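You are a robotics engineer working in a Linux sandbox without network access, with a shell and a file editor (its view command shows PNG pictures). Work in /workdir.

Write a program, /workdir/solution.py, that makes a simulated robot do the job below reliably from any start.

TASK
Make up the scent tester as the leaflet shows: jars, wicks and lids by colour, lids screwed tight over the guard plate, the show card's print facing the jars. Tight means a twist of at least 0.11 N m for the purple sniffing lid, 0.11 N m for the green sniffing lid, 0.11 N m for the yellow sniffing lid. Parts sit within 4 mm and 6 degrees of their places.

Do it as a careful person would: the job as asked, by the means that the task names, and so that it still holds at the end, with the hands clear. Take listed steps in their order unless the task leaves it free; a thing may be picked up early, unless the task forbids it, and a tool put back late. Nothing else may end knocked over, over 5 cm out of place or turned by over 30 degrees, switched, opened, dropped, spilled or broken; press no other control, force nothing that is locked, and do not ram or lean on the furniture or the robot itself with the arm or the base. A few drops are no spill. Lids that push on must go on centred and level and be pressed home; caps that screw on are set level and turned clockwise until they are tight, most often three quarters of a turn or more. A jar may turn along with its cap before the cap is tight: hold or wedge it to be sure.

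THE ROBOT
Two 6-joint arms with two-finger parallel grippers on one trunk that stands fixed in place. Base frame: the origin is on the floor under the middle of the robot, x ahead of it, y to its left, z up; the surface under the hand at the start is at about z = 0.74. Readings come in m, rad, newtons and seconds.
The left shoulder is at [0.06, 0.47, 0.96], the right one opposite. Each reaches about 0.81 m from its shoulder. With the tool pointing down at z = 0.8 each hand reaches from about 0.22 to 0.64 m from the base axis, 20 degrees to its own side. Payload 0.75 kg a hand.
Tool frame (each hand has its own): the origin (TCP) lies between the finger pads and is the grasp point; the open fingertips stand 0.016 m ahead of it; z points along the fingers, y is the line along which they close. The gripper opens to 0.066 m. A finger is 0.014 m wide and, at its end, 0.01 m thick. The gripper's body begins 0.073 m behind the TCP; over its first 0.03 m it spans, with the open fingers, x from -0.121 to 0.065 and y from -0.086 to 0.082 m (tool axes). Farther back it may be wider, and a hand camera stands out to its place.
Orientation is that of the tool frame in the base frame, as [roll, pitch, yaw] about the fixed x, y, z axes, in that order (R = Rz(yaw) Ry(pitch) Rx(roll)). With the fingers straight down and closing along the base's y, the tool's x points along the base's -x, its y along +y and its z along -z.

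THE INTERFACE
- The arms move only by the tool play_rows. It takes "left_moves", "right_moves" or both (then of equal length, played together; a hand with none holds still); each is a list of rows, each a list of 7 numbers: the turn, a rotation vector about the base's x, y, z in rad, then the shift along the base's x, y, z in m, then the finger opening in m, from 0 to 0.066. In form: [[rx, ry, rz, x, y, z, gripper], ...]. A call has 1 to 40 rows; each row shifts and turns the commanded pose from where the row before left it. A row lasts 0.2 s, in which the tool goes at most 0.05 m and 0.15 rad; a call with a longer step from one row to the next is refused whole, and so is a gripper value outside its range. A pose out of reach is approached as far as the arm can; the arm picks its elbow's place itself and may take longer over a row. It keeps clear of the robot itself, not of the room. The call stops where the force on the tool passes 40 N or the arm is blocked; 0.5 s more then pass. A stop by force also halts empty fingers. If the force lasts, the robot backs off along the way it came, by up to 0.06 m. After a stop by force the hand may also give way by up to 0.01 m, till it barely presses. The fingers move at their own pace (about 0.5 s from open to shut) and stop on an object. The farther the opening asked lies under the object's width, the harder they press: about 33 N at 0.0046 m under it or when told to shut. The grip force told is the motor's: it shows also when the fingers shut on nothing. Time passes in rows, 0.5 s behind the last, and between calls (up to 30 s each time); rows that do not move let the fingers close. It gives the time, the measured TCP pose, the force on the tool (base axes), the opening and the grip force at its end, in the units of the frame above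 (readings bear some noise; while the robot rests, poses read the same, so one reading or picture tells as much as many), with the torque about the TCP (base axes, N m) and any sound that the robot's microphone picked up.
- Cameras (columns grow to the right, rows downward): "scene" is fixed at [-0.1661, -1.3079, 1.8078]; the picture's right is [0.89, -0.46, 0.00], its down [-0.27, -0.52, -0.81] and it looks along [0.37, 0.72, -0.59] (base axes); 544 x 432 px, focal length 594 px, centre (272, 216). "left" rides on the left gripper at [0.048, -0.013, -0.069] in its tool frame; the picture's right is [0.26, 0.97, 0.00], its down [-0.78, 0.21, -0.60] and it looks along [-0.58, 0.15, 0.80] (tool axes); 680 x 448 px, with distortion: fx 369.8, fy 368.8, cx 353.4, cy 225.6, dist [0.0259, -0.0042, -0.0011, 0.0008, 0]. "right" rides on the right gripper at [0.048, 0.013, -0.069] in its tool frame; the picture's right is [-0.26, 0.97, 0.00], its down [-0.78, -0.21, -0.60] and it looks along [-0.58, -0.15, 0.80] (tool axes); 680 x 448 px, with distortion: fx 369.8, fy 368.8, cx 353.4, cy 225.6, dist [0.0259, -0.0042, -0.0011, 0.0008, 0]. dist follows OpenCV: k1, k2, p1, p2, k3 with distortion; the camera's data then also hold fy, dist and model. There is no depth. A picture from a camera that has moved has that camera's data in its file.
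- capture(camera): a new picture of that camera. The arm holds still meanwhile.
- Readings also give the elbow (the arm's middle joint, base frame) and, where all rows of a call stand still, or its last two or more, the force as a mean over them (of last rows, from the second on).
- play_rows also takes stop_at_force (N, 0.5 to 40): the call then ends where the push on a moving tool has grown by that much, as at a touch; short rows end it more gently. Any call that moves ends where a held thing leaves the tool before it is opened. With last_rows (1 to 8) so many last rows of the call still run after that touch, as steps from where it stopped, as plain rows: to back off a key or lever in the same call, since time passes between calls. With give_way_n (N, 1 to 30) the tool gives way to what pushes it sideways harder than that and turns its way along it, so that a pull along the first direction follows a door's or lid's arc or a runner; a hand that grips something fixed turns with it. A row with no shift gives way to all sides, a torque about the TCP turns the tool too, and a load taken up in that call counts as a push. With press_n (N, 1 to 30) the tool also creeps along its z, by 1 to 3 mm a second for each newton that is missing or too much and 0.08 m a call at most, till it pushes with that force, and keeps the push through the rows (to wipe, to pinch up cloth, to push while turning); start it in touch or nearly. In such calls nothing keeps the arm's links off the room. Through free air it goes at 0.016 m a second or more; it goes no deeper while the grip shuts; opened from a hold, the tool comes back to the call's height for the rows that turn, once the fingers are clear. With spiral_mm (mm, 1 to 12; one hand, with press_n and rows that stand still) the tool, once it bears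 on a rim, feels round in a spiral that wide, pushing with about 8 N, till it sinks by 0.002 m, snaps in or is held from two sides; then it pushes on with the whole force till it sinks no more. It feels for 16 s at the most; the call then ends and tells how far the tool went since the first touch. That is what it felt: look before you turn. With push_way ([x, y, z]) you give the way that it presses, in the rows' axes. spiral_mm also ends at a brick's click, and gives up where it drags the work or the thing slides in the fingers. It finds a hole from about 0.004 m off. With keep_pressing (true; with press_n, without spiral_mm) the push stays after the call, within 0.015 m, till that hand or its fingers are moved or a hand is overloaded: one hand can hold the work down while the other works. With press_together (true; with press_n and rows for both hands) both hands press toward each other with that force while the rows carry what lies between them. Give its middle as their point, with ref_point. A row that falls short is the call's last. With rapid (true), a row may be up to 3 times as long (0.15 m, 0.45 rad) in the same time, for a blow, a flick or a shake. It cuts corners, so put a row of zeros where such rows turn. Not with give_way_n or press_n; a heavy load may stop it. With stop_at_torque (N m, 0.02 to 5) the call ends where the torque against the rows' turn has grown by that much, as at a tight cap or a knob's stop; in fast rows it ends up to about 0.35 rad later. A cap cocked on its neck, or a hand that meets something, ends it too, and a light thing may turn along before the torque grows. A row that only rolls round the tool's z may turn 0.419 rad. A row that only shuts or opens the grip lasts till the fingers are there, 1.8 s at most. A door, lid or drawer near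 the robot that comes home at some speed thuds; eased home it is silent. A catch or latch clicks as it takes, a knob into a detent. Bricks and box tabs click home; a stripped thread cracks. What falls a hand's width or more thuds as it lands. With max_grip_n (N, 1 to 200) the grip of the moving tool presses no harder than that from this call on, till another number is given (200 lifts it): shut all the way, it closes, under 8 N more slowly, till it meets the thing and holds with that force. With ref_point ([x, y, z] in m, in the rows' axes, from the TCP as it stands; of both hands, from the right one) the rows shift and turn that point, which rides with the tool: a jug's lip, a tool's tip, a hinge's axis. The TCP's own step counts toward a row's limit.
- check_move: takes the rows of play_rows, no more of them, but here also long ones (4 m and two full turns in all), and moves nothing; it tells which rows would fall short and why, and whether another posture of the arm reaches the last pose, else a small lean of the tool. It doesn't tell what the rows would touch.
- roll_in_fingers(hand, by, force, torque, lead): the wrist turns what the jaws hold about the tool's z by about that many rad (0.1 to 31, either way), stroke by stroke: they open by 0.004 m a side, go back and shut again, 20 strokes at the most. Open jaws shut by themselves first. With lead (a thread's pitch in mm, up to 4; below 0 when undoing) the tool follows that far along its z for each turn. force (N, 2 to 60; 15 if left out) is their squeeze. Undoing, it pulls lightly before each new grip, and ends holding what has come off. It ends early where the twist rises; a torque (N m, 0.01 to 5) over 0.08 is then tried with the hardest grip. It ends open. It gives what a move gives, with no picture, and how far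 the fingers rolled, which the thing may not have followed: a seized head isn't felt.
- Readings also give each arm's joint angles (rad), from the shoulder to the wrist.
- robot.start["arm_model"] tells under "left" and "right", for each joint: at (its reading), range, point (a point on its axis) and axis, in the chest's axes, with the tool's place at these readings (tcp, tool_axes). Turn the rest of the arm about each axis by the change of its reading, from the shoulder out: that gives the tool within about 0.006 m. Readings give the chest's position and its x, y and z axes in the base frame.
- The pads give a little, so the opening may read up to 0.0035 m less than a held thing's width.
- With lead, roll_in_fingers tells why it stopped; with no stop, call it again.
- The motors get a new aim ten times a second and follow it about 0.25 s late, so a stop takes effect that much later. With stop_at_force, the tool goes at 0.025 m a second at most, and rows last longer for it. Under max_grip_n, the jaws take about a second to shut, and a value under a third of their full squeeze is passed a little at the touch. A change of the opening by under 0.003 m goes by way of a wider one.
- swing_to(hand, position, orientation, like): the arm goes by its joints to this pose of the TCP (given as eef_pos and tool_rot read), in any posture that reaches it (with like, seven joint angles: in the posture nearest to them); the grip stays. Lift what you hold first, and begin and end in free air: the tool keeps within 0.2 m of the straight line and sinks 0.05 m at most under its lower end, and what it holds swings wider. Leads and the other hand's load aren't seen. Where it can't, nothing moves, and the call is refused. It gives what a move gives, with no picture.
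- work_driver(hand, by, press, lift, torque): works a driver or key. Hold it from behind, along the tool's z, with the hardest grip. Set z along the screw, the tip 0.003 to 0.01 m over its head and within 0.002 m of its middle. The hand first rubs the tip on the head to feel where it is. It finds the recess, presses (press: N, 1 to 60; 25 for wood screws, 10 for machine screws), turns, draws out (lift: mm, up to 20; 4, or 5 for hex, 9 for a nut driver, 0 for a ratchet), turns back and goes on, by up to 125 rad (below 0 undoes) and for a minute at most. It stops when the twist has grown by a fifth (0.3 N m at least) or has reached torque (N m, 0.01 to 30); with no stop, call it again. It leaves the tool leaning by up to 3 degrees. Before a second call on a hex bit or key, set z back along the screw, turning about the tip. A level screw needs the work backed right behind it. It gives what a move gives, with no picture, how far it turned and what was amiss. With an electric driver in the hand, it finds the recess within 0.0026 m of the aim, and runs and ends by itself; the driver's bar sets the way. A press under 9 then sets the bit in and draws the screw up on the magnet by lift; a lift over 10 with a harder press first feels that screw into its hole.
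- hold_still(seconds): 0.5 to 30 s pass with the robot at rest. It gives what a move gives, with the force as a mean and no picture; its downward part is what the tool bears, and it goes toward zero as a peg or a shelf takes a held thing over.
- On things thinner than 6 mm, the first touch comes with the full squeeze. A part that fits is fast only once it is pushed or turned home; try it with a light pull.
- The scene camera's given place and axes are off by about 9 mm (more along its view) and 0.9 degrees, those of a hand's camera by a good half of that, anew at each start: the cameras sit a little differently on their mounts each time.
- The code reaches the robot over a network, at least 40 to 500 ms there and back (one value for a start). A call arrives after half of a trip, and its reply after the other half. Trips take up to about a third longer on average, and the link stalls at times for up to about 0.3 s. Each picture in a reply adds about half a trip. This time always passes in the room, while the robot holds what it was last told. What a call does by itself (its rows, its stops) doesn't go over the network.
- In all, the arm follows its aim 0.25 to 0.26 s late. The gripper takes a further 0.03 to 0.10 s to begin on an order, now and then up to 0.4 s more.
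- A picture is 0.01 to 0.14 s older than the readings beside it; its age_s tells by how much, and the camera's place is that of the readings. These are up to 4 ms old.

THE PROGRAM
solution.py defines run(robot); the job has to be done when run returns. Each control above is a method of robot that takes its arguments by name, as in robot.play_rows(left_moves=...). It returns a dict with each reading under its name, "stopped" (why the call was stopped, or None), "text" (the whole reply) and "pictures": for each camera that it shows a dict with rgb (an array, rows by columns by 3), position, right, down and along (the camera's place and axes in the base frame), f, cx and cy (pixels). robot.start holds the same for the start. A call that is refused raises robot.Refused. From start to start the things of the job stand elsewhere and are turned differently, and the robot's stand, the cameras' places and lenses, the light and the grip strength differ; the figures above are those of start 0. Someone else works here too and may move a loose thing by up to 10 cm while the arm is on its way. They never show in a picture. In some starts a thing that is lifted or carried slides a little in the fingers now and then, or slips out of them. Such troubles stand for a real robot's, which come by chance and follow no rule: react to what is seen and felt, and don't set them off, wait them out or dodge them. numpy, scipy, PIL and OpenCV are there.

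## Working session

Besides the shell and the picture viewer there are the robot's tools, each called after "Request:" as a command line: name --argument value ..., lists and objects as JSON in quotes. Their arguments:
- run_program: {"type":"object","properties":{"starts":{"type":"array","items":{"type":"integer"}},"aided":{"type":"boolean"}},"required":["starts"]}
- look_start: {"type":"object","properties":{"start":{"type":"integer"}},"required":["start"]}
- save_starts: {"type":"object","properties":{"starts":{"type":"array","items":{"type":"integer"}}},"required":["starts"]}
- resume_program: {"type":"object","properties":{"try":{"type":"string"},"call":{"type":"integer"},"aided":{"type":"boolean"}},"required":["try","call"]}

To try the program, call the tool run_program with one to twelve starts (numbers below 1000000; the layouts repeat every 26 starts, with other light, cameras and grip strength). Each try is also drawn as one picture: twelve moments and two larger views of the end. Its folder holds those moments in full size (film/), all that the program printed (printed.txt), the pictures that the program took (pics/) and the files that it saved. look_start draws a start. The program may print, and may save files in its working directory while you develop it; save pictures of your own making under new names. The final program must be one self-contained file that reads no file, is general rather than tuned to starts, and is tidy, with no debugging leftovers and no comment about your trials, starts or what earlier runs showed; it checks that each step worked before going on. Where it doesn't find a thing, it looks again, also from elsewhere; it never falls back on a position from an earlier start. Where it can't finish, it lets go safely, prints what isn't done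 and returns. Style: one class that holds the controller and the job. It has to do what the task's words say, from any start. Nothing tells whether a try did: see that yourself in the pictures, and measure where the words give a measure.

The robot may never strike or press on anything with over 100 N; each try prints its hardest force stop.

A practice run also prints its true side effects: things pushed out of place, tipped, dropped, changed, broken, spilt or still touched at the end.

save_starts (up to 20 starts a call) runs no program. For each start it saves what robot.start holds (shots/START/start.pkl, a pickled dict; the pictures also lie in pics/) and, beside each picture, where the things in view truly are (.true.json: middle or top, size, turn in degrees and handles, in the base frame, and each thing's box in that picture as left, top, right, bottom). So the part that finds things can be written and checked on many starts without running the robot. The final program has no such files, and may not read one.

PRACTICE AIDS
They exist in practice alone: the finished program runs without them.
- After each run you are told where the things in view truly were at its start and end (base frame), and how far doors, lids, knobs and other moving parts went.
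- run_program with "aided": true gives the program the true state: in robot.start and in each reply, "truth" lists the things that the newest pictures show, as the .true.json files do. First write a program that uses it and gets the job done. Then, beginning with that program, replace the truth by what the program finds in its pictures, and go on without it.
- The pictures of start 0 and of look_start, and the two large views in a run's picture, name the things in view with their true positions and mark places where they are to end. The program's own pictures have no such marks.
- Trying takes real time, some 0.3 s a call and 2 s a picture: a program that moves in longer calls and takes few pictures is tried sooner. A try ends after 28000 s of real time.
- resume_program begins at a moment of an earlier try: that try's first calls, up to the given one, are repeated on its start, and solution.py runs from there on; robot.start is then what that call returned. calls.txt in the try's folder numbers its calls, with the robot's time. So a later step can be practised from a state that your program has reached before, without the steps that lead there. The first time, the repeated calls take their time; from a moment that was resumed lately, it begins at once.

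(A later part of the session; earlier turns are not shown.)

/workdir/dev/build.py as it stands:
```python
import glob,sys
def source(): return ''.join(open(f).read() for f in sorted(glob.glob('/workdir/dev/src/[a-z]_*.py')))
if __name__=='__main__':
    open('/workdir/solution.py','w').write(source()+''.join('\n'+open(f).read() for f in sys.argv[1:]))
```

Request:
run_program --starts '[1040,1041,1042,1043,1044,1045,1046,1047,1048,1049,1050,1051]'

```text
start 1040: the program ran to its end; ended at 1216 s after 574 calls; force stops 0; side effects: none; picture: runs/039_start1040/film.png
truly, at the start (base frame, m): tester base middle [0.45, -0.097, 0.754], turned -103.0 degrees; purple scent jar middle [0.62, 0.035, 0.77], turned 151.0 degrees; purple scent wick middle [0.658, 0.201, 0.762], turned -153.0 degrees; green scent jar middle [0.417, 0.098, 0.77], turned 68.0 degrees; green scent wick middle [0.693, 0.093, 0.762], turned -21.0 degrees; yellow scent jar middle [0.499, 0.128, 0.77], turned 97.0 degrees; yellow scent wick middle [0.486, 0.187, 0.762], turned 163.0 degrees; guard plate middle [0.623, -0.122, 0.747], turned -72.0 degrees; teal show card middle [0.625, -0.375, 0.801], turned -106.0 degrees; purple sniffing lid middle [0.481, -0.365, 0.748], turned 87.0 degrees; green sniffing lid middle [0.471, -0.257, 0.748], turned 76.0 degrees; yellow sniffing lid middle [0.365, -0.322, 0.748], turned 116.0 degrees; long carton tray middle [0.387, 0.7, 0.753], turned -90.0 degrees; small right-foot purple rabbit slipper middle [0.388, 0.458, 0.768], turned 85.0 degrees; card holder middle [0.626, -0.376, 0.752], turned -106.0 degrees; small left-foot grey bear slipper middle [0.387, 0.361, 0.773], turned -88.0 degrees
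truly, at the end (base frame, m): tester base middle [0.45, -0.097, 0.754], turned -103.0 degrees; purple scent jar middle [0.455, -0.031, 0.782], turned 167.0 degrees; green scent jar middle [0.44, -0.095, 0.782], turned 76.0 degrees; yellow scent jar middle [0.426, -0.16, 0.782], turned -14.0 degrees; guard plate middle [0.44, -0.094, 0.792], turned -102.0 degrees; teal show card middle [0.504, -0.109, 0.807], turned -103.0 degrees; purple sniffing lid middle [0.455, -0.031, 0.809], turned 130.0 degrees; green sniffing lid middle [0.44, -0.095, 0.809], turned 110.0 degrees; yellow sniffing lid middle [0.426, -0.16, 0.809], turned 139.0 degrees; small right-foot purple rabbit slipper middle [0.388, 0.458, 0.768], turned 85.0 degrees; small left-foot grey bear slipper middle [0.387, 0.361, 0.773], turned -88.0 degrees; purple size ticket middle [0.541, 0.355, 0.767], turned -90.0 degrees; long carton tray middle [0.387, 0.7, 0.753], turned -90.0 degrees; grey size ticket middle [0.577, 0.355, 0.767], turned -90.0 degrees; deep shelf board middle [0.396, -0.738, 0.753], turned -90.0 degrees; ticket holder middle [0.595, 0.355, 0.75], turned -90.0 degrees
The scent tester is made up.

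start 1041: the program ran to its end; ended at 1028 s after 521 calls; force stops 0; side effects: none; picture: runs/039_start1041/film.png
truly, at the start (base frame, m): tester base middle [0.417, 0.061, 0.754], turned -87.0 degrees; purple scent jar middle [0.627, 0.214, 0.77], turned -129.0 degrees; purple scent wick middle [0.534, 0.261, 0.762], turned 129.0 degrees; green scent jar middle [0.339, 0.272, 0.77], turned 177.0 degrees; green scent wick middle [0.536, 0.344, 0.762], turned 124.0 degrees; yellow scent jar middle [0.471, 0.219, 0.77], turned -62.0 degrees; yellow scent wick middle [0.412, 0.244, 0.762], turned 55.0 degrees; guard plate middle [0.607, 0.04, 0.747], turned -70.0 degrees; teal show card middle [0.601, -0.172, 0.801], turned -81.0 degrees; purple sniffing lid middle [0.429, -0.255, 0.748], turned -12.0 degrees; green sniffing lid middle [0.478, -0.131, 0.748], turned 36.0 degrees; yellow sniffing lid middle [0.361, -0.145, 0.748], turned 22.0 degrees; small left-foot grey bear slipper middle [0.387, 0.511, 0.773], turned -88.0 degrees; card holder middle [0.602, -0.172, 0.752], turned -81.0 degrees; grey size ticket middle [0.577, 0.505, 0.767], turned -90.0 degrees; small right-foot purple rabbit slipper middle [0.388, 0.608, 0.768], turned 85.0 degrees
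truly, at the end (base frame, m): tester base middle [0.416, 0.062, 0.754], turned -86.0 degrees; purple scent jar middle [0.401, 0.127, 0.782], turned -176.0 degrees; green scent jar middle [0.406, 0.062, 0.782], turned 94.0 degrees; yellow scent jar middle [0.41, -0.004, 0.782], turned -87.0 degrees; guard plate middle [0.405, 0.063, 0.792], turned -86.0 degrees; teal show card middle [0.475, 0.066, 0.807], turned -86.0 degrees; purple sniffing lid middle [0.401, 0.127, 0.809], turned 123.0 degrees; green sniffing lid middle [0.406, 0.062, 0.809], turned 78.0 degrees; yellow sniffing lid middle [0.41, -0.004, 0.809], turned 46.0 degrees; deep shelf board middle [0.396, -0.588, 0.753], turned -90.0 degrees; shallow shelf board middle [0.531, -0.588, 0.753], turned -90.0 degrees
The scent tester is made up.

start 1042: the program ran to its end; ended at 1073 s after 533 calls; force stops 0; side effects: none; picture: runs/039_start1042/film.png
truly, at the start (base frame, m): tester base middle [0.457, 0.034, 0.754], turned -83.0 degrees; purple scent jar middle [0.517, 0.242, 0.77], turned -95.0 degrees; purple scent wick middle [0.419, 0.359, 0.762], turned 108.0 degrees; green scent jar middle [0.398, 0.303, 0.77], turned -12.0 degrees; green scent wick middle [0.595, 0.307, 0.762], turned 28.0 degrees; yellow scent jar middle [0.481, 0.183, 0.77], turned -177.0 degrees; yellow scent wick middle [0.46, 0.356, 0.762], turned -68.0 degrees; guard plate middle [0.656, 0.058, 0.747], turned 95.0 degrees; teal show card middle [0.632, -0.231, 0.801], turned -111.0 degrees; purple sniffing lid middle [0.418, -0.292, 0.748], turned 6.0 degrees; green sniffing lid middle [0.46, -0.178, 0.748], turned 73.0 degrees; yellow sniffing lid middle [0.376, -0.168, 0.748],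 turned 112.0 degrees; card holder middle [0.633, -0.232, 0.752], turned -111.0 degrees; small left-foot grey bear slipper middle [0.387, 0.511, 0.773], turned -88.0 degrees; purple size ticket middle [0.541, 0.505, 0.767], turned -90.0 degrees; grey size ticket middle [0.577, 0.505, 0.767], turned -90.0 degrees
truly, at the end (base frame, m): tester base middle [0.457, 0.034, 0.754], turned -83.0 degrees; purple scent jar middle [0.439, 0.098, 0.782], turned -84.0 degrees; green scent jar middle [0.447, 0.033, 0.782], turned -83.0 degrees; guard plate middle [0.447, 0.033, 0.792], turned 96.0 degrees; teal show card middle [0.515, 0.041, 0.807], turned -83.0 degrees; purple sniffing lid middle [0.439, 0.098, 0.809], turned 114.0 degrees; green sniffing lid middle [0.447, 0.033, 0.809], turned 144.0 degrees; yellow sniffing lid middle [0.454, -0.033, 0.809], turned 136.0 degrees; small left-foot grey bear slipper middle [0.387, 0.511, 0.773], turned -88.0 degrees; deep shelf board middle [0.396, -0.588, 0.753], turned -90.0 degrees; purple size ticket middle [0.541, 0.505, 0.767], turned -90.0 degrees; shallow shelf board middle [0.531, -0.588, 0.753], turned -90.0 degrees; grey size ticket middle [0.577, 0.505, 0.767], turned -90.0 degrees
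The scent tester is made up.

start 1043: the program ran to its end; ended at 1230 s after 611 calls; force stops 0; side effects: none; picture: runs/039_start1043/film.png
truly, at the start (base frame, m): tester base middle [0.435, -0.055, 0.754], turned 44.0 degrees; purple scent jar middle [0.56, 0.102, 0.77], turned -172.0 degrees; purple scent wick middle [0.627, 0.119, 0.762], turned 113.0 degrees; green scent jar middle [0.457, 0.204, 0.77], turned -38.0 degrees; green scent wick middle [0.685, 0.121, 0.762], turned 148.0 degrees; yellow scent jar middle [0.445, 0.121, 0.77], turned 160.0 degrees; yellow scent wick middle [0.512, 0.181, 0.762], turned 80.0 degrees; guard plate middle [0.65, -0.077, 0.747], turned -102.0 degrees; teal show card middle [0.637, -0.31, 0.801], turned -90.0 degrees; purple sniffing lid middle [0.352, -0.273, 0.748], turned 137.0 degrees; green sniffing lid middle [0.564, -0.243, 0.748], turned -38.0 degrees; yellow sniffing lid middle [0.47, -0.256, 0.748], turned 170.0 degrees; small left-foot grey bear slipper middle [0.387, 0.411, 0.773], turned -88.0 degrees; purple size ticket middle [0.541, 0.405, 0.767], turned -90.0 degrees; grey size ticket middle [0.577, 0.405, 0.767], turned -90.0 degrees; small right-foot purple rabbit slipper middle [0.388, 0.508, 0.768], turned 85.0 degrees
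truly, at the end (base frame, m): tester base middle [0.435, -0.055, 0.754], turned 44.0 degrees; purple scent jar middle [0.395, -0.108, 0.782], turned 135.0 degrees; green scent jar middle [0.443, -0.062, 0.782], turned -135.0 degrees; yellow scent jar middle [0.489, -0.016, 0.782], turned 133.0 degrees; guard plate middle [0.442, -0.061, 0.792], turned -136.0 degrees; teal show card middle [0.394, -0.013, 0.807], turned 44.0 degrees; purple sniffing lid middle [0.395, -0.108, 0.809], turned 164.0 degrees; green sniffing lid middle [0.443, -0.062, 0.809], turned -19.0 degrees; yellow sniffing lid middle [0.489, -0.016, 0.809], turned 133.0 degrees; small left-foot grey bear slipper middle [0.387, 0.411, 0.773], turned -88.0 degrees; small right-foot purple rabbit slipper middle [0.388, 0.508, 0.768], turned 85.0 degrees; purple size ticket middle [0.541, 0.405, 0.767], turned -90.0 degrees; deep shelf board middle [0.396, -0.688, 0.753], turned -90.0 degrees; grey size ticket middle [0.577, 0.405, 0.767], turned -90.0 degrees; ticket holder middle [0.595, 0.405, 0.75], turned -90.0 degrees; pink size ticket middle [0.613, 0.405, 0.767], turned -90.0 degrees
Hitch: the left hand doesn't get to where it should.
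The scent tester is made up.

start 1044: the program ran to its end; ended at 1218 s after 535 calls; force stops 0; side effects: none; picture: runs/039_start1044/film.png
truly, at the start (base frame, m): tester base middle [0.448, -0.035, 0.754], turned 85.0 degrees; purple scent jar middle [0.659, 0.216, 0.77], turned 54.0 degrees; purple scent wick middle [0.591, 0.175, 0.762], turned -137.0 degrees; green scent jar middle [0.373, 0.125, 0.77], turned 0.0 degrees; green scent wick middle [0.501, 0.242, 0.762], turned 113.0 degrees; yellow scent jar middle [0.666, 0.12, 0.77], turned -14.0 degrees; yellow scent wick middle [0.337, 0.189, 0.762], turned -122.0 degrees; guard plate middle [0.59, -0.008, 0.747], turned -86.0 degrees; teal show card middle [0.659, -0.226, 0.801], turned -89.0 degrees; purple sniffing lid middle [0.368, -0.308, 0.748], turned 87.0 degrees; green sniffing lid middle [0.366, -0.196, 0.748], turned 127.0 degrees; yellow sniffing lid middle [0.525, -0.238, 0.748], turned -63.0 degrees; small left-foot grey bear slipper middle [0.387, 0.461, 0.773], turned -88.0 degrees; pink size ticket middle [0.613, 0.455, 0.767], turned -90.0 degrees; ticket holder middle [0.595, 0.455, 0.75], turned -90.0 degrees; black size ticket middle [0.649, 0.455, 0.767], turned -90.0 degrees
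truly, at the end (base frame, m): tester base middle [0.447, -0.034, 0.754], turned 86.0 degrees; purple scent jar middle [0.452, -0.101, 0.782], turned -4.0 degrees; yellow scent jar middle [0.462, 0.031, 0.782], turned -95.0 degrees; guard plate middle [0.457, -0.034, 0.792], turned -95.0 degrees; teal show card middle [0.387, -0.029, 0.807], turned 86.0 degrees; purple sniffing lid middle [0.452, -0.101, 0.809], turned 94.0 degrees; green sniffing lid middle [0.457, -0.035, 0.809], turned 151.0 degrees; yellow sniffing lid middle [0.462, 0.031, 0.809], turned -90.0 degrees; small left-foot grey bear slipper middle [0.387, 0.461, 0.773], turned -88.0 degrees; small right-foot purple rabbit slipper middle [0.388, 0.558, 0.768], turned 85.0 degrees; deep shelf board middle [0.396, -0.638, 0.753], turned -90.0 degrees; purple size ticket middle [0.541, 0.455, 0.767], turned -90.0 degrees; grey size ticket middle [0.577, 0.455, 0.767], turned -90.0 degrees; ticket holder middle [0.595, 0.455, 0.75], turned -90.0 degrees; pink size ticket middle [0.613, 0.455, 0.767], turned -90.0 degrees; shallow shelf board middle [0.531, -0.638, 0.753], turned -90.0 degrees
The scent tester is made up.

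start 1045: the program ran to its end; ended at 1430 s after 745 calls; force stops 0; side effects: none; picture: runs/039_start1045/film.png
truly, at the start (base frame, m): tester base middle [0.501, -0.092, 0.754], turned 178.0 degrees; purple scent jar middle [0.673, 0.085, 0.77], turned 76.0 degrees; purple scent wick middle [0.576, 0.174, 0.762], turned 62.0 degrees; green scent jar middle [0.452, 0.105, 0.77], turned -156.0 degrees; green scent wick middle [0.673, 0.159, 0.762], turned 64.0 degrees; yellow scent jar middle [0.546, 0.081, 0.77], turned -143.0 degrees; yellow scent wick middle [0.48, 0.167, 0.762], turned 37.0 degrees; guard plate middle [0.679, -0.161, 0.747], turned -102.0 degrees; teal show card middle [0.687, -0.373, 0.801], turned -88.0 degrees; purple sniffing lid middle [0.526, -0.365, 0.748], turned -124.0 degrees; green sniffing lid middle [0.553, -0.254, 0.748], turned -75.0 degrees; yellow sniffing lid middle [0.469, -0.291, 0.748], turned 78.0 degrees; small left-foot grey bear slipper middle [0.487, 0.361, 0.773], turned -88.0 degrees; small right-foot purple rabbit slipper middle [0.488, 0.458, 0.768], turned 85.0 degrees
truly, at the end (base frame, m): tester base middle [0.507, -0.076, 0.754], turned -69.0 degrees; purple scent jar middle [0.475, -0.017, 0.782], turned 111.0 degrees; green scent jar middle [0.498, -0.079, 0.782], turned -70.0 degrees; yellow scent jar middle [0.521, -0.141, 0.782], turned -71.0 degrees; guard plate middle [0.497, -0.08, 0.792], turned -70.0 degrees; teal show card middle [0.562, -0.056, 0.807], turned -69.0 degrees; purple sniffing lid middle [0.475, -0.017, 0.809], turned 89.0 degrees; green sniffing lid middle [0.498, -0.079, 0.809], turned 174.0 degrees; yellow sniffing lid middle [0.521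, -0.141, 0.809], turned 105.0 degrees
Hitch: the fingers did not shut on the green lid.
Hitch: the fingers did not shut on the green lid.
Hitch: the green lid doesn't sit right.
Hitch: the base isn't where it was.
The scent tester is made up.

start 1046: the program ran to its end; ended at 1072 s after 586 calls; force stops 0; side effects: none; picture: runs/039_start1046/film.png
truly, at the start (base frame, m): tester base middle [0.471, -0.078, 0.754], turned -92.0 degrees; purple scent jar middle [0.627, 0.215, 0.77], turned 154.0 degrees; purple scent wick middle [0.491, 0.192, 0.762], turned -39.0 degrees; green scent jar middle [0.405, 0.068, 0.77], turned 178.0 degrees; green scent wick middle [0.541, 0.241, 0.762], turned 153.0 degrees; yellow scent jar middle [0.433, 0.142, 0.77], turned 7.0 degrees; yellow scent wick middle [0.543, 0.159, 0.762], turned 0.0 degrees; guard plate middle [0.604, -0.007, 0.747], turned -88.0 degrees; teal show card middle [0.575, -0.357, 0.801], turned -94.0 degrees; purple sniffing lid middle [0.437, -0.314, 0.748], turned 159.0 degrees; green sniffing lid middle [0.587, -0.221, 0.748], turned 105.0 degrees; yellow sniffing lid middle [0.393, -0.22, 0.748], turned -168.0 degrees; card holder middle [0.577, -0.357, 0.752], turned -94.0 degrees; small left-foot grey bear slipper middle [0.387, 0.411, 0.773], turned -88.0 degrees; tester leaflet middle [0.803, -0.118, 0.873], turned -97.0 degrees
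truly, at the end (base frame, m): tester base middle [0.471, -0.078, 0.754], turned -92.0 degrees; purple scent jar middle [0.463, -0.011, 0.782], turned 87.0 degrees; green scent jar middle [0.461, -0.077, 0.782], turned 177.0 degrees; yellow scent jar middle [0.459, -0.143, 0.782], turned -3.0 degrees; guard plate middle [0.461, -0.076, 0.792], turned -92.0 degrees; teal show card middle [0.526, -0.079, 0.807], turned -92.0 degrees; purple sniffing lid middle [0.463, -0.011, 0.809], turned -95.0 degrees; green sniffing lid middle [0.461, -0.077, 0.809], turned -146.0 degrees; yellow sniffing lid middle [0.459, -0.143, 0.809], turned -153.0 degrees; deep shelf board middle [0.396, -0.688, 0.753], turned -90.0 degrees; card holder middle [0.574, -0.357, 0.752], turned -94.0 degrees
The scent tester is made up.

start 1047: the program ran to its end; ended at 1576 s after 630 calls; force stops 1, the hardest at 59 N; side effects: none; picture: runs/039_start1047/film.png
truly, at the start (base frame, m): tester base middle [0.438, -0.029, 0.754], turned 136.0 degrees; purple scent jar middle [0.641, 0.184, 0.77], turned 30.0 degrees; purple scent wick middle [0.651, 0.266, 0.762], turned 134.0 degrees; green scent jar middle [0.396, 0.13, 0.77], turned 175.0 degrees; green scent wick middle [0.51, 0.161, 0.762], turned 42.0 degrees; yellow scent jar middle [0.429, 0.205, 0.77], turned 98.0 degrees; yellow scent wick middle [0.45, 0.265, 0.762], turned 0.0 degrees; guard plate middle [0.598, 0.017, 0.747], turned -92.0 degrees; teal show card middle [0.617, -0.267, 0.801], turned -98.0 degrees; purple sniffing lid middle [0.437, -0.316, 0.748], turned 14.0 degrees; green sniffing lid middle [0.49, -0.218, 0.748], turned 134.0 degrees; yellow sniffing lid middle [0.403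, -0.219, 0.748], turned 120.0 degrees; small left-foot grey bear slipper middle [0.387, 0.461, 0.773], turned -88.0 degrees; purple size ticket middle [0.541, 0.455, 0.767], turned -90.0 degrees; grey size ticket middle [0.577, 0.455, 0.767], turned -90.0 degrees; tester leaflet middle [0.805, 0.07, 0.873], turned -86.0 degrees
truly, at the end (base frame, m): tester base middle [0.439, -0.033, 0.754], turned 141.0 degrees; purple scent jar middle [0.506, 0.017, 0.798], turned 119.0 degrees; green scent jar middle [0.447, -0.018, 0.798], turned -149.0 degrees; yellow scent jar middle [0.393, 0.017, 0.782], turned 51.0 degrees; yellow scent wick middle [0.394, 0.016, 0.788], turned -7.0 degrees; guard plate middle [0.449, -0.018, 0.808], turned 31.0 degrees; teal show card middle [0.617, -0.267, 0.801], turned -98.0 degrees; purple sniffing lid middle [0.506, 0.017, 0.825], turned 139.0 degrees; green sniffing lid middle [0.447, -0.019, 0.825], turned -76.0 degrees; yellow sniffing lid middle [0.403, -0.219, 0.748], turned 120.0 degrees; small left-foot grey bear slipper middle [0.387, 0.461, 0.773], turned -88.0 degrees; small right-foot purple rabbit slipper middle [0.388, 0.558, 0.768], turned 85.0 degrees; deep shelf board middle [0.396, -0.638, 0.753], turned -90.0 degrees; purple size ticket middle [0.541, 0.455, 0.767], turned -90.0 degrees; grey size ticket middle [0.577, 0.455, 0.767], turned -90.0 degrees; shallow shelf board middle [0.531, -0.638, 0.753], turned -90.0 degrees
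Hitch: the plate has slipped from the fingers.
Hitch: the left arm was stopped: stopped in row 1 (left hand): the held thing left the tool; the commanded pose is now the measured one.
Hitch: the green lid isn't where it was.
Hitch: the green lid won't go into its place.
Hitch: the base isn't where it was.
Hitch: the right arm was stopped: stopped in row 4 (right hand): the force on the tool passed its limit at 59 N (the readings are from after the stop); the commanded pose is now the measured one.
Hitch: the green lid won't go into its place.
Hitch: the green lid won't go into its place.
Hitch: the right hand doesn't get to where it should.
Hitch: the green lid won't go into its place.
Hitch: the green lid won't go into its place.
Hitch: the green lid won't go into its place.
Not done: green lid, yellow lid, card.

start 1048: the program ran to its end; ended at 1262 s after 615 calls; force stops 0; side effects: none; picture: runs/039_start1048/film.png
truly, at the start (base frame, m): tester base middle [0.465, -0.058, 0.754], turned -72.0 degrees; purple scent jar middle [0.667, 0.096, 0.77], turned -46.0 degrees; purple scent wick middle [0.659, 0.157, 0.762], turned 37.0 degrees; green scent jar middle [0.437, 0.14, 0.77], turned -36.0 degrees; green scent wick middle [0.568, 0.209, 0.762], turned -90.0 degrees; yellow scent jar middle [0.551, 0.137, 0.77], turned -74.0 degrees; yellow scent wick middle [0.43, 0.256, 0.762], turned 84.0 degrees; guard plate middle [0.654, -0.056, 0.747], turned 74.0 degrees; teal show card middle [0.638, -0.276, 0.801], turned -79.0 degrees; purple sniffing lid middle [0.539, -0.339, 0.748], turned -72.0 degrees; green sniffing lid middle [0.51, -0.251, 0.748], turned -175.0 degrees; yellow sniffing lid middle [0.441, -0.295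, 0.748], turned 105.0 degrees; small left-foot grey bear slipper middle [0.437, 0.411, 0.773], turned -88.0 degrees; purple size ticket middle [0.591, 0.405, 0.767], turned -90.0 degrees; grey size ticket middle [0.627, 0.405, 0.767], turned -90.0 degrees; small right-foot purple rabbit slipper middle [0.438, 0.508, 0.768], turned 85.0 degrees
truly, at the end (base frame, m): tester base middle [0.465, -0.058, 0.754], turned -72.0 degrees; purple scent jar middle [0.435, 0.002, 0.782], turned -73.0 degrees; green scent jar middle [0.455, -0.061, 0.782], turned 18.0 degrees; yellow scent jar middle [0.475, -0.124, 0.782], turned -73.0 degrees; guard plate middle [0.456, -0.061, 0.792], turned 108.0 degrees; teal show card middle [0.521, -0.039, 0.807], turned -72.0 degrees; purple sniffing lid middle [0.435, 0.002, 0.809], turned 8.0 degrees; green sniffing lid middle [0.455, -0.061, 0.809], turned -138.0 degrees; yellow sniffing lid middle [0.475, -0.124, 0.809], turned 135.0 degrees; small left-foot grey bear slipper middle [0.437, 0.411, 0.773], turned -88.0 degrees; small right-foot purple rabbit slipper middle [0.438, 0.508, 0.768], turned 85.0 degrees; purple size ticket middle [0.591, 0.405, 0.767], turned -90.0 degrees; deep shelf board middle [0.446, -0.688, 0.753], turned -90.0 degrees
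Hitch: the purple jar isn't where it was.
The scent tester is made up.

start 1049: the program ran to its end; ended at 1023 s after 542 calls; force stops 0; side effects: none; picture: runs/039_start1049/film.png
truly, at the start (base frame, m): tester base middle [0.463, -0.106, 0.754], turned -87.0 degrees; purple scent jar middle [0.657, 0.143, 0.77], turned 114.0 degrees; purple scent wick middle [0.447, 0.181, 0.762], turned -66.0 degrees; green scent jar middle [0.391, 0.062, 0.77], turned -133.0 degrees; green scent wick middle [0.538, 0.133, 0.762], turned 49.0 degrees; yellow scent jar middle [0.478, 0.072, 0.77], turned -104.0 degrees; yellow scent wick middle [0.333, 0.186, 0.762], turned 117.0 degrees; guard plate middle [0.626, -0.019, 0.747], turned 100.0 degrees; teal show card middle [0.626, -0.229, 0.801], turned -77.0 degrees; purple sniffing lid middle [0.428, -0.255, 0.748], turned 22.0 degrees; green sniffing lid middle [0.509, -0.323, 0.748], turned -39.0 degrees; yellow sniffing lid middle [0.352, -0.172, 0.748], turned -100.0 degrees; small left-foot grey bear slipper middle [0.387, 0.411, 0.773], turned -88.0 degrees; card holder middle [0.627, -0.229, 0.752], turned -77.0 degrees; purple size ticket middle [0.541, 0.405, 0.767], turned -90.0 degrees; grey size ticket middle [0.577, 0.405, 0.767], turned -90.0 degrees
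truly, at the end (base frame, m): tester base middle [0.463, -0.105, 0.754], turned -87.0 degrees; purple scent jar middle [0.449, -0.04, 0.782], turned -176.0 degrees; green scent jar middle [0.453, -0.106, 0.782], turned -177.0 degrees; yellow scent jar middle [0.457, -0.172, 0.782], turned -178.0 degrees; guard plate middle [0.453, -0.105, 0.792], turned 93.0 degrees; teal show card middle [0.52, -0.102, 0.807], turned -87.0 degrees; purple sniffing lid middle [0.449, -0.04, 0.809], turned 56.0 degrees; green sniffing lid middle [0.453, -0.106, 0.809], turned 30.0 degrees; yellow sniffing lid middle [0.457, -0.172, 0.809], turned -103.0 degrees; small left-foot grey bear slipper middle [0.387, 0.411, 0.773], turned -88.0 degrees; small right-foot purple rabbit slipper middle [0.388, 0.508, 0.768], turned 85.0 degrees; purple size ticket middle [0.541, 0.405, 0.767], turned -90.0 degrees; deep shelf board middle [0.396, -0.688, 0.753], turned -90.0 degrees; grey size ticket middle [0.577, 0.405, 0.767], turned -90.0 degrees; ticket holder middle [0.595, 0.405, 0.75], turned -90.0 degrees; pink size ticket middle [0.613, 0.405, 0.767], turned -90.0 degrees
The scent tester is made up.

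start 1050: the program ran to its end; ended at 1055 s after 565 calls; force stops 0; side effects: none; picture: runs/039_start1050/film.png
truly, at the start (base frame, m): tester base middle [0.403, -0.053, 0.754], turned 63.0 degrees; purple scent jar middle [0.602, 0.156, 0.77], turned -66.0 degrees; purple scent wick middle [0.64, 0.237, 0.762], turned -32.0 degrees; green scent jar middle [0.389, 0.142, 0.77], turned 106.0 degrees; green scent wick middle [0.444, 0.292, 0.762], turned 72.0 degrees; yellow scent jar middle [0.517, 0.108, 0.77], turned -162.0 degrees; yellow scent wick middle [0.489, 0.271, 0.762], turned 40.0 degrees; guard plate middle [0.604, 0.001, 0.747], turned 79.0 degrees; teal show card middle [0.59, -0.225, 0.801], turned -91.0 degrees; purple sniffing lid middle [0.467, -0.315, 0.748], turned -156.0 degrees; green sniffing lid middle [0.51, -0.23, 0.748], turned 122.0 degrees; yellow sniffing lid middle [0.433, -0.233, 0.748], turned -62.0 degrees; card holder middle [0.591, -0.225, 0.752], turned -91.0 degrees; small left-foot grey bear slipper middle [0.387, 0.461, 0.773], turned -88.0 degrees
truly, at the end (base frame, m): tester base middle [0.403, -0.052, 0.754], turned 63.0 degrees; purple scent jar middle [0.382, -0.116, 0.782], turned -27.0 degrees; yellow scent jar middle [0.441, 0.002, 0.782], turned -118.0 degrees; guard plate middle [0.412, -0.057, 0.792], turned 63.0 degrees; teal show card middle [0.348, -0.025, 0.807], turned 63.0 degrees; purple sniffing lid middle [0.382, -0.116, 0.809], turned -164.0 degrees; green sniffing lid middle [0.412, -0.057, 0.809], turned -168.0 degrees; yellow sniffing lid middle [0.441, 0.002, 0.809], turned -39.0 degrees; deep shelf board middle [0.396, -0.638, 0.753], turned -90.0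 degrees; shallow shelf board middle [0.531, -0.638, 0.753], turned -90.0 degrees
Hitch: the purple jar isn't where it was.
The scent tester is made up.

start 1051: the program ran to its end; ended at 1305 s after 619 calls; force stops 0; side effects: none; picture: runs/039_start1051/film.png
truly, at the start (base frame, m): tester base middle [0.447, -0.051, 0.754], turned -71.0 degrees; purple scent jar middle [0.591, 0.053, 0.77], turned -100.0 degrees; purple scent wick middle [0.629, 0.174, 0.762], turned 122.0 degrees; green scent jar middle [0.376, 0.132, 0.77], turned -18.0 degrees; green scent wick middle [0.699, 0.133, 0.762], turned -96.0 degrees; yellow scent jar middle [0.495, 0.163, 0.77], turned 152.0 degrees; yellow scent wick middle [0.485, 0.1, 0.762], turned 166.0 degrees; guard plate middle [0.592, -0.087, 0.747], turned -96.0 degrees; teal show card middle [0.572, -0.312, 0.801], turned -98.0 degrees; purple sniffing lid middle [0.436, -0.282, 0.748], turned -138.0 degrees; green sniffing lid middle [0.488, -0.208, 0.748], turned -163.0 degrees; yellow sniffing lid middle [0.353, -0.281, 0.748], turned -44.0 degrees; card holder middle [0.573, -0.312, 0.752], turned -98.0 degrees; small left-foot grey bear slipper middle [0.387, 0.411, 0.773], turned -88.0 degrees
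truly, at the end (base frame, m): tester base middle [0.448, -0.051, 0.754], turned -71.0 degrees; purple scent jar middle [0.416, 0.008, 0.782], turned -162.0 degrees; green scent jar middle [0.438, -0.054, 0.782], turned -162.0 degrees; yellow scent jar middle [0.46, -0.116, 0.782], turned 108.0 degrees; guard plate middle [0.438, -0.054, 0.792], turned -71.0 degrees; teal show card middle [0.504, -0.03, 0.807], turned -71.0 degrees; purple sniffing lid middle [0.416, 0.008, 0.809], turned -105.0 degrees; green sniffing lid middle [0.438, -0.054, 0.809], turned -125.0 degrees; yellow sniffing lid middle [0.46, -0.116, 0.809], turned -25.0 degrees; small left-foot grey bear slipper middle [0.387, 0.411, 0.773], turned -88.0 degrees; small right-foot purple rabbit slipper middle [0.387, 0.508, 0.768], turned 85.0 degrees; purple size ticket middle [0.541, 0.405, 0.767], turned -90.0 degrees; deep shelf board middle [0.397, -0.688, 0.753], turned -90.0 degrees; grey size ticket middle [0.577, 0.405, 0.767], turned -90.0 degrees; card holder middle [0.571, -0.312, 0.752], turned -98.0 degrees; ticket holder middle [0.595, 0.405, 0.75], turned -90.0 degrees
Hitch: the green jar isn't where it was.
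Hitch: the yellow wick won't go into its place.
Hitch: the yellow wick won't go into its place.
Hitch: the yellow wick won't go into its place.
The scent tester is made up.
```

View /workdir/runs/039_start1047/film.png

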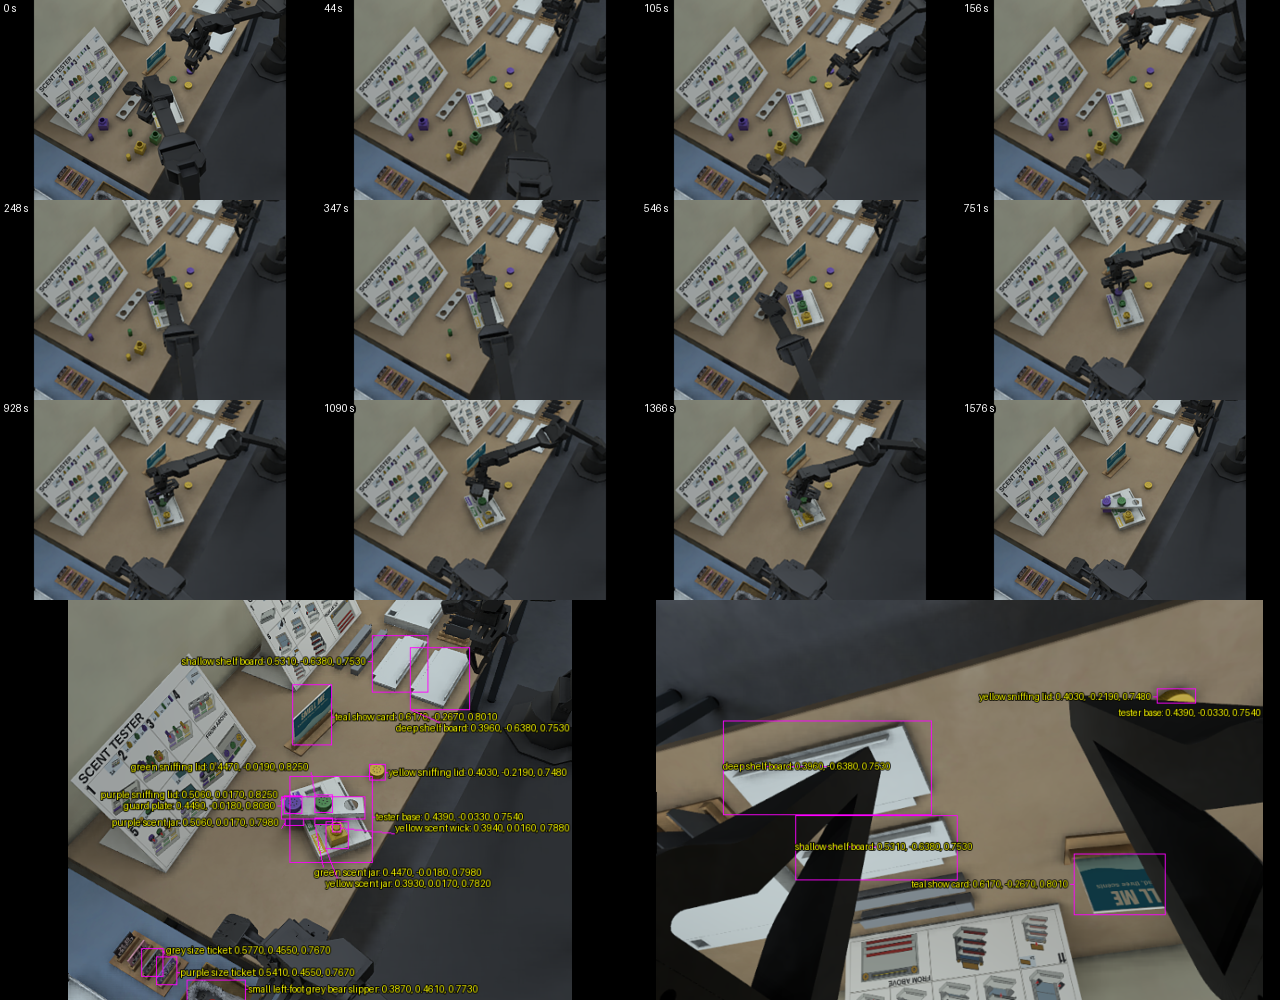

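View /workdir/runs/039_start1045/film.png

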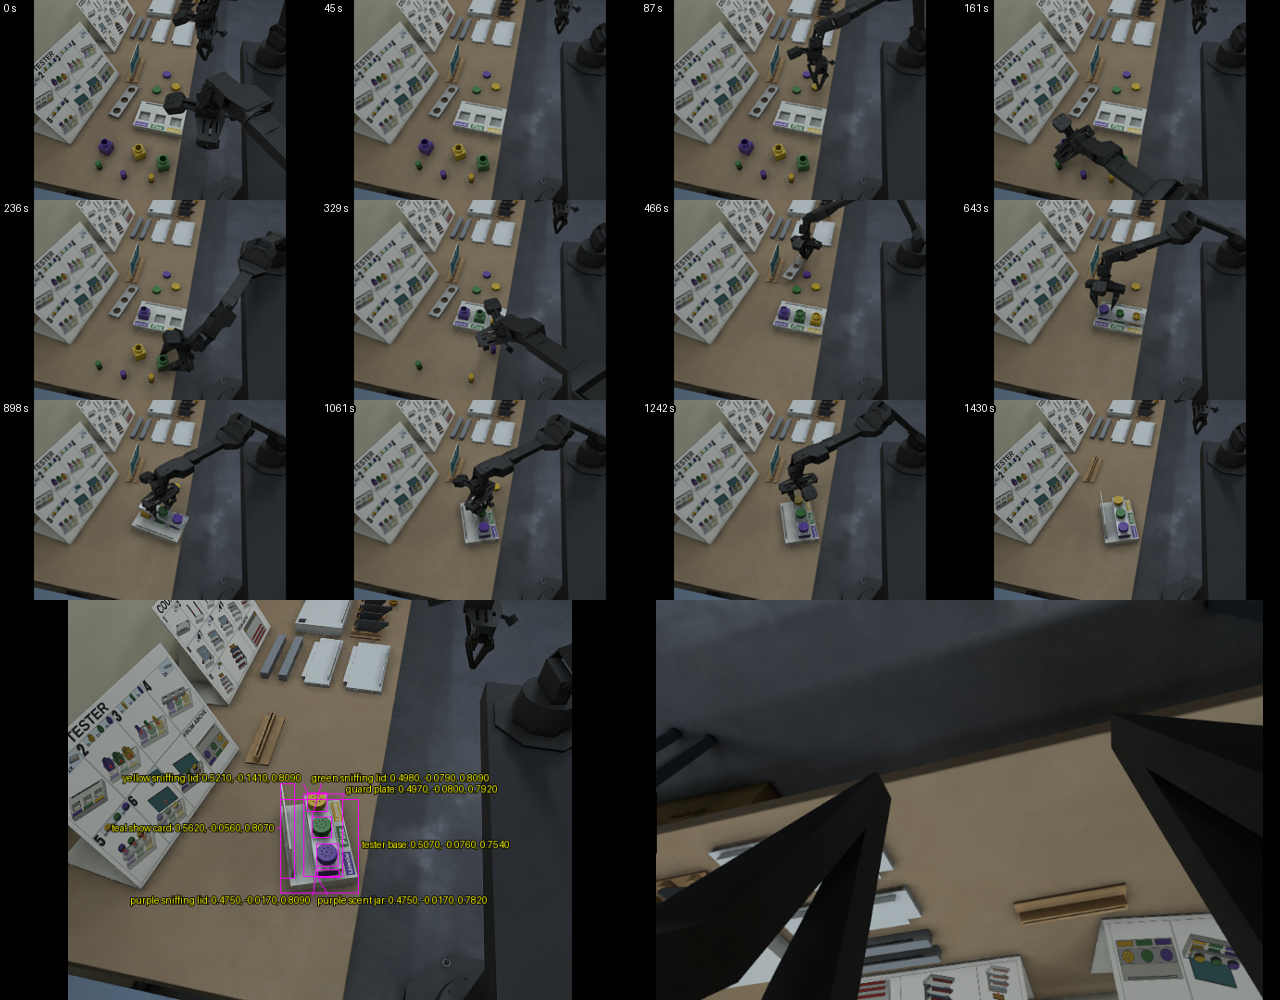

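```bash
cd /workdir/runs; ls 039_start1047 039_start1047/film; ls 039_start1047/pics | wc -l; head -5 039_start1047/calls.txt; cat ../dev/rv.py
```

```text
039_start1047:
calls.txt
film
film.png
pics
printed.txt
solution.py

039_start1047/film:
00_0s.png
01_44s.png
02_105s.png
03_156s.png
04_248s.png
05_347s.png
06_546s.png
07_751s.png
08_928s.png
09_1090s.png
10_1366s.png
11_1576s.png
284
1 1.7 s swing_to
2 2.9 s swing_to
3 6.5 s play_rows
4 9.2 s play_rows
5 9.6 s capture
import build,pickle,glob,sys,time
exec(build.source().replace("normals[good]))","normals[good], index[good]))").replace("found, normals in traces","found, normals, _ in traces").replace("met=met, expected=expected)","met=met, expected=expected, miss=miss, traces=traces)"))
np.set_printoptions(linewidth=200,formatter={'float':lambda v:'%6.2f'%v})
def st(v): return 'r[%5.1f %5.1f %5.1f] t[%6.1f %6.1f %6.1f]' % (*(v[:3] / DEG), *(v[3:] / MM))
THINGS=make_things()
def state(arms,poses,seats):
    j=ScentTester.__new__(ScentTester); j.things={n:Record(**vars(t)) for n,t in THINGS.items()}
    for n,t in j.things.items(): t.pose=poses.get(n); t.seat=seats.get(n)
    j.parts=[t for t in j.things.values() if t.grasps]; j.base=j.things['base']
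    j.unsurveyed=False; j.calibrated=any(a.get("calibrated",poses.get("card") is not None) for a in arms.values()); j.arms={h:Record(**a) for h,a in arms.items()}
    for a in j.arms.values(): a.held=j.things[a.held] if a.held else None
    return j
def ck(run,tag):
    c=pickle.load(open('/workdir/runs/%s/ck_%s.pkl'%(run,tag),'rb')); j=state(c['arms'],c['poses'],c['seats']); j.table_top=c.get('table_top'); return j
def view(run,p):
    d=pickle.load(open('/workdir/runs/%s/v/%03d.pkl'%(run,p),'rb')); j=state(d['arms'],d['poses'],d['seats'])
    F=[f for f in sorted(glob.glob('/workdir/runs/%s/pics/*.png'%run),key=lambda f:int(f.split('/')[-1].split('_')[0])) if '/000_' not in f]
    N=len(glob.glob('/workdir/runs/%s/v/*.pkl'%run))
    w=Record(hand=d['hand'],raw=cv2.imread(F[len(F)-N+p-1])[...,::-1].copy(),joints=d['joints'],distortion=d['distortion'],focal=d['focal'],centre=d['centre']); j.develop(w); return j,w
def draw(j,w,fits=(),z=2,names=()):
    im=cv2.resize((255*np.clip(w.rgb[...,::-1]/230,0,1)**.7).astype(np.uint8),None,fx=z,fy=z,interpolation=cv2.INTER_CUBIC)
    for c in cv2.findContours(cv2.resize((w.open>.5).astype(np.uint8),None,fx=z,fy=z),cv2.RETR_LIST,cv2.CHAIN_APPROX_NONE)[0]: cv2.polylines(im,[c],True,(255,200,0),1)
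    dot=lambda u,c:cv2.circle(im,tuple(int(16*((a+.5)*z-.5)) for a in u),20,c,-1,cv2.LINE_AA,4)
    for t,f in list(fits)+[(j.things[n],None) for n in names]:
        P=t.pose if f is None else f.pose; i=j.visible_edges(t,P,w)[0]; ok=set()
        if f is not None and f.expected:
            k=0
            for tr in f.traces:
                if tr[0] is w: ok=set(tr[4][abs(f.miss[k:k+len(tr[4])])<1])
                k+=len(tr[4])
        for a,u in zip(i,pixels_of(w,P,t.shape.edges.point[i])): dot(u,(0,255,0) if a in ok else (0,0,255))
    return im
def auto(run,p,z=2,crop=None,extra=()):
    j,w=view(run,p); fits=[]; h=w.hand
    for a in j.arms.values():
        if a.held: fits.append((a.held,j.fit(a.held,[w],a.held.pose,IN_FINGERS*(1 if a is j.arms[h] else 2),j.tool(h if a is j.arms[h] else OTHER[h])@shift(z=PINCH))))
    for n in ['base']+list(extra):
        if j.things[n].pose is not None: fits.append((j.things[n],j.fit(j.things[n],[w],j.things[n].pose,NEAR)))
    print(run,p,[(t.name,round(f.share,2),f.met) for t,f in fits]); im=draw(j,w,fits,z)
    return im if crop is None else im[crop[2]*z:crop[3]*z,crop[0]*z:crop[1]*z]
def sheet(ims,cols=2):
    ims=ims+[0*ims[0]]*(-len(ims)%cols); cv2.imwrite('/tmp/o.png',np.vstack([np.hstack(ims[i:i+cols]) for i in range(0,len(ims),cols)]))
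```

```bash
cd /workdir/runs; ls 039_start1047/pics | head -8; cat 039_start1047/pics/$(ls 039_start1047/pics | grep json | sed -n 8p); awk '$1>=250' 039_start1047/calls.txt | awk '{printf "%s:%s:%s ", $1,$2,substr($4,1,4)} END{print ""}' | fold -w 200; ls 039_start1047/pics | grep png | tr '\n' ' '
```

```text
000_left.json
000_left.png
000_right.json
000_right.png
000_scene.json
000_scene.png
006_left.json
006_left.png
{"position": [0.256, 0.136, 0.9414], "right": [0.3195, 0.8191, -0.4765], "down": [0.6222, 0.198, 0.7574], "along": [0.7148, -0.5385, -0.4463], "f": 369.8, "cx": 353.4, "cy": 225.6, "fy": 368.8, "dist": [0.0259, -0.0042, -0.0011, 0.0008, 0], "model": "radial", "age_s": 0.03}250:580.2:play 251:580.7:capt 252:583.9:play 253:584.4:capt 254:587.0:play 255:588.7:play 256:589.2:capt 257:591.5:play 258:593.1:play 259:594.7:play 260:596.7:play 261:597.3:capt 262:602.6:play 263:6
03.2:capt 264:605.9:play 265:607.5:play 266:609.1:play 267:609.7:capt 268:612.2:play 269:613.8:play 270:615.8:play 271:617.2:play 272:618.9:play 273:621.5:play 274:622.9:play 275:623.5:capt 276:628.8:
play 277:632.0:play 278:632.6:capt 279:634.7:play 280:636.3:play 281:638.0:play 282:639.7:play 283:640.2:capt 284:642.3:play 285:644.0:play 286:645.6:play 287:647.2:play 288:648.9:play 289:650.9:play 
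290:651.5:capt 291:656.7:play 292:657.2:capt 293:659.3:play 294:659.8:capt 295:662.2:play 296:663.9:play 297:665.8:play 298:671.0:play 299:672.6:play 300:674.9:play 301:676.3:play 302:677.9:play 303:6
80.5:play 304:681.9:play 305:682.4:capt 306:688.4:play 307:689.0:capt 308:691.6:play 309:693.2:play 310:695.8:play 311:699.0:play 312:702.3:play 313:705.5:play 314:708.8:play 315:711.8:play 316:713.2:
play 317:714.9:play 318:723.9:play 319:726.2:play 320:726.7:capt 321:728.8:play 322:730.5:play 323:732.1:play 324:733.8:play 325:735.4:play 326:738.0:play 327:741.3:play 328:744.5:play 329:747.8:play 
330:751.0:play 331:754.1:play 332:755.5:play 333:757.1:play 334:766.2:play 335:768.5:play 336:769.0:capt 337:771.3:play 338:773.0:play 339:775.7:play 340:778.9:play 341:782.2:play 342:784.2:play 343:7
86.2:play 344:788.3:play 345:790.5:play 346:792.6:play 347:794.6:play 348:796.6:play 349:798.2:play 350:806.9:play 351:807.4:capt 352:809.5:play 353:812.2:play 354:814.2:play 355:816.4:play 356:818.4:
play 357:820.4:play 358:821.8:play 359:823.4:play 360:827.3:play 361:827.8:capt 362:829.9:play 363:831.6:play 364:833.3:play 365:834.9:play 366:837.7:play 367:839.9:play 368:841.3:play 369:842.9:play 
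370:845.7:play 371:847.3:play 372:847.9:capt 373:854.2:play 374:854.7:capt 375:857.3:play 376:857.9:capt 377:860.0:play 378:861.7:play 379:863.3:play 380:865.3:play 381:865.8:capt 382:870.7:play 383:8
71.2:capt 384:873.3:play 385:875.0:play 386:876.6:play 387:878.2:play 388:879.9:play 389:880.4:capt 390:882.9:play 391:884.5:play 392:886.2:play 393:888.2:play 394:889.8:play 395:892.1:play 396:893.5:
play 397:895.2:play 398:897.8:play 399:899.3:play 400:899.8:capt 401:905.7:play 402:906.3:capt 403:909.0:play 404:910.6:play 405:912.3:play 406:915.1:play 407:918.4:play 408:921.6:play 409:924.9:play 
410:928.1:play 411:931.2:play 412:932.6:play 413:934.2:play 414:943.4:play 415:945.6:play 416:946.2:capt 417:948.3:play 418:949.9:play 419:951.5:play 420:954.2:play 421:957.4:play 422:960.8:play 423:9
64.0:play 424:967.2:play 425:970.3:play 426:971.7:play 427:973.4:play 428:982.5:play 429:984.7:play 430:985.2:capt 431:987.3:play 432:988.9:play 433:990.5:play 434:992.1:play 435:994.8:play 436:998.0:
play 437:1001.3:play 438:1003.3:play 439:1005.3:play 440:1006.8:play 441:1008.4:play 442:1014.7:play 443:1015.2:capt 444:1018.1:play 445:1019.7:play 446:1022.5:play 447:1023.9:play 448:1030.5:play 449
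:1034.1:play 450:1034.6:capt 451:1037.6:play 452:1038.1:capt 453:1041.2:play 454:1041.7:capt 455:1045.7:play 456:1046.3:capt 457:1050.4:play 458:1053.4:play 459:1053.9:capt 460:1056.8:play 461:1057.3:
capt 462:1060.5:play 463:1061.0:capt 464:1064.9:play 465:1065.6:capt 466:1079.2:play 467:1079.7:capt 468:1082.3:play 469:1084.0:play 470:1085.6:play 471:1086.1:capt 472:1088.3:play 473:1089.9:play 474
:1091.6:play 475:1093.5:play 476:1094.1:capt 477:1097.6:play 478:1098.1:capt 479:1100.8:play 480:1102.6:play 481:1104.2:play 482:1105.8:play 483:1107.5:play 484:1108.0:capt 485:1110.9:play 486:1112.5:
play 487:1114.2:play 488:1115.8:play 489:1116.3:capt 490:1119.0:play 491:1120.6:play 492:1122.2:play 493:1123.9:play 494:1125.7:play 495:1126.2:capt 496:1128.8:play 497:1130.5:play 498:1132.1:play 499
:1133.7:play 500:1135.4:play 501:1137.0:play 502:1138.6:play 503:1140.6:play 504:1145.9:play 505:1151.1:play 506:1156.4:play 507:1158.2:play 508:1160.2:play 509:1165.9:play 510:1166.4:capt 511:1170.2:
play 512:1178.6:play 513:1182.4:play 514:1183.0:capt 515:1185.9:play 516:1186.4:capt 517:1189.5:play 518:1189.9:capt 519:1193.9:play 520:1194.4:capt 521:1201.2:play 522:1205.2:play 523:1205.8:capt 524
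:1207.8:play 525:1209.1:swin 526:1211.2:play 527:1231.1:play 528:1231.6:capt 529:1234.2:play 530:1235.9:play 531:1237.6:play 532:1239.2:play 533:1240.8:play 534:1241.3:capt 535:1243.7:play 536:1245.7:
play 537:1251.0:play 538:1256.2:play 539:1261.5:play 540:1263.1:play 541:1265.1:play 542:1290.1:play 543:1290.7:capt 544:1293.1:play 545:1294.8:play 546:1296.4:play 547:1298.0:play 548:1298.5:capt 549
:1301.5:play 550:1306.8:play 551:1312.0:play 552:1317.2:play 553:1318.9:play 554:1321.0:play 555:1344.5:play 556:1345.0:capt 557:1348.0:play 558:1349.6:play 559:1351.2:play 560:1352.9:play 561:1354.6:
play 562:1355.1:capt 563:1358.1:play 564:1359.7:play 565:1361.3:play 566:1363.0:play 567:1364.6:play 568:1366.2:play 569:1367.8:play 570:1368.3:capt 571:1371.1:play 572:1372.7:play 573:1374.3:play 574
:1376.0:play 575:1377.7:play 576:1379.4:play 577:1381.0:play 578:1383.0:play 579:1408.0:play 580:1408.5:capt 581:1411.2:play 582:1412.9:play 583:1414.5:play 584:1416.2:play 585:1417.8:play 586:1418.3:
capt 587:1420.8:play 588:1422.4:play 589:1424.1:play 590:1425.7:play 591:1427.3:play 592:1429.3:play 593:1434.5:play 594:1439.8:play 595:1445.1:play 596:1446.7:play 597:1448.7:play 598:1471.3:play 599
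:1471.8:capt 600:1474.4:play 601:1476.1:play 602:1477.7:play 603:1479.4:play 604:1479.9:capt 605:1482.8:play 606:1488.1:play 607:1493.3:play 608:1498.5:play 609:1500.2:play 610:1502.2:play 611:1527.0:
play 612:1527.4:capt 613:1529.9:play 614:1530.4:capt 615:1533.3:play 616:1538.6:play 617:1543.8:play 618:1549.1:play 619:1550.7:play 620:1552.9:play 621:1556.7:play 622:1557.2:capt 623:1559.4:play 624
:1561.4:play 625:1562.8:play 626:1564.4:play 627:1567.0:play 628:1568.7:play 629:1569.2:capt 630:1575.5:play 
000_left.png 000_right.png 000_scene.png 006_left.png 009_left.png 012_left.png 015_left.png 018_left.png 020_left.png 024_left.png 027_left.png 031_right.png 034_right.png 037_right.png 040_right.png 043_right.png 046_right.png 048_right.png 051_right.png 055_left.png 058_left.png 060_left.png 063_left.png 067_right.png 069_right.png 071_right.png 074_right.png 078_left.png 080_left.png 086_left.png 089_left.png 092_left.png 101_left.png 103_left.png 107_left.png 111_left.png 114_left.png 117_left.png 126_left.png 128_left.png 132_left.png 138_left.png 141_left.png 144_left.png 153_left.png 155_left.png 160_left.png 166_left.png 168_left.png 176_left.png 186_left.png 188_left.png 191_left.png 196_left.png 199_left.png 202_left.png 210_left.png 213_left.png 215_left.png 220_left.png 222_left.png 229_left.png 237_left.png 240_left.png 242_left.png 253_left.png 256_left.png 258_left.png 260_left.png 263_right.png 265_right.png 267_right.png 270_right.png 273_left.png 275_left.png 282_left.png 284_left.png 292_left.png 294_left.png 297_left.png 302_left.png 304_left.png 309_left.png 317_left.png 320_right.png 325_right.png 333_right.png 335_right.png 337_right.png 349_right.png 351_right.png 365_right.png 382_right.png 398_right.png 408_right.png 420_right.png 422_right.png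 424_right.png 429_right.png 431_right.png 438_right.png 449_right.png 451_right.png 466_right.png 481_right.png 494_right.png 501_left.png 504_left.png 506_left.png 508_left.png 511_right.png 513_right.png 515_right.png 517_right.png 519_right.png 523_right.png 529_right.png 531_right.png 537_right.png 542_right.png 548_right.png 564_right.png 568_left.png 570_left.png 572_left.png 574_left.png 577_right.png 583_right.png 589_right.png 598_right.png 604_right.png 612_right.png 618_right.png 627_right.png 637_right.png 643_right.png 657_right.png 662_right.png 671_right.png 673_right.png 681_right.png 688_right.png 
```

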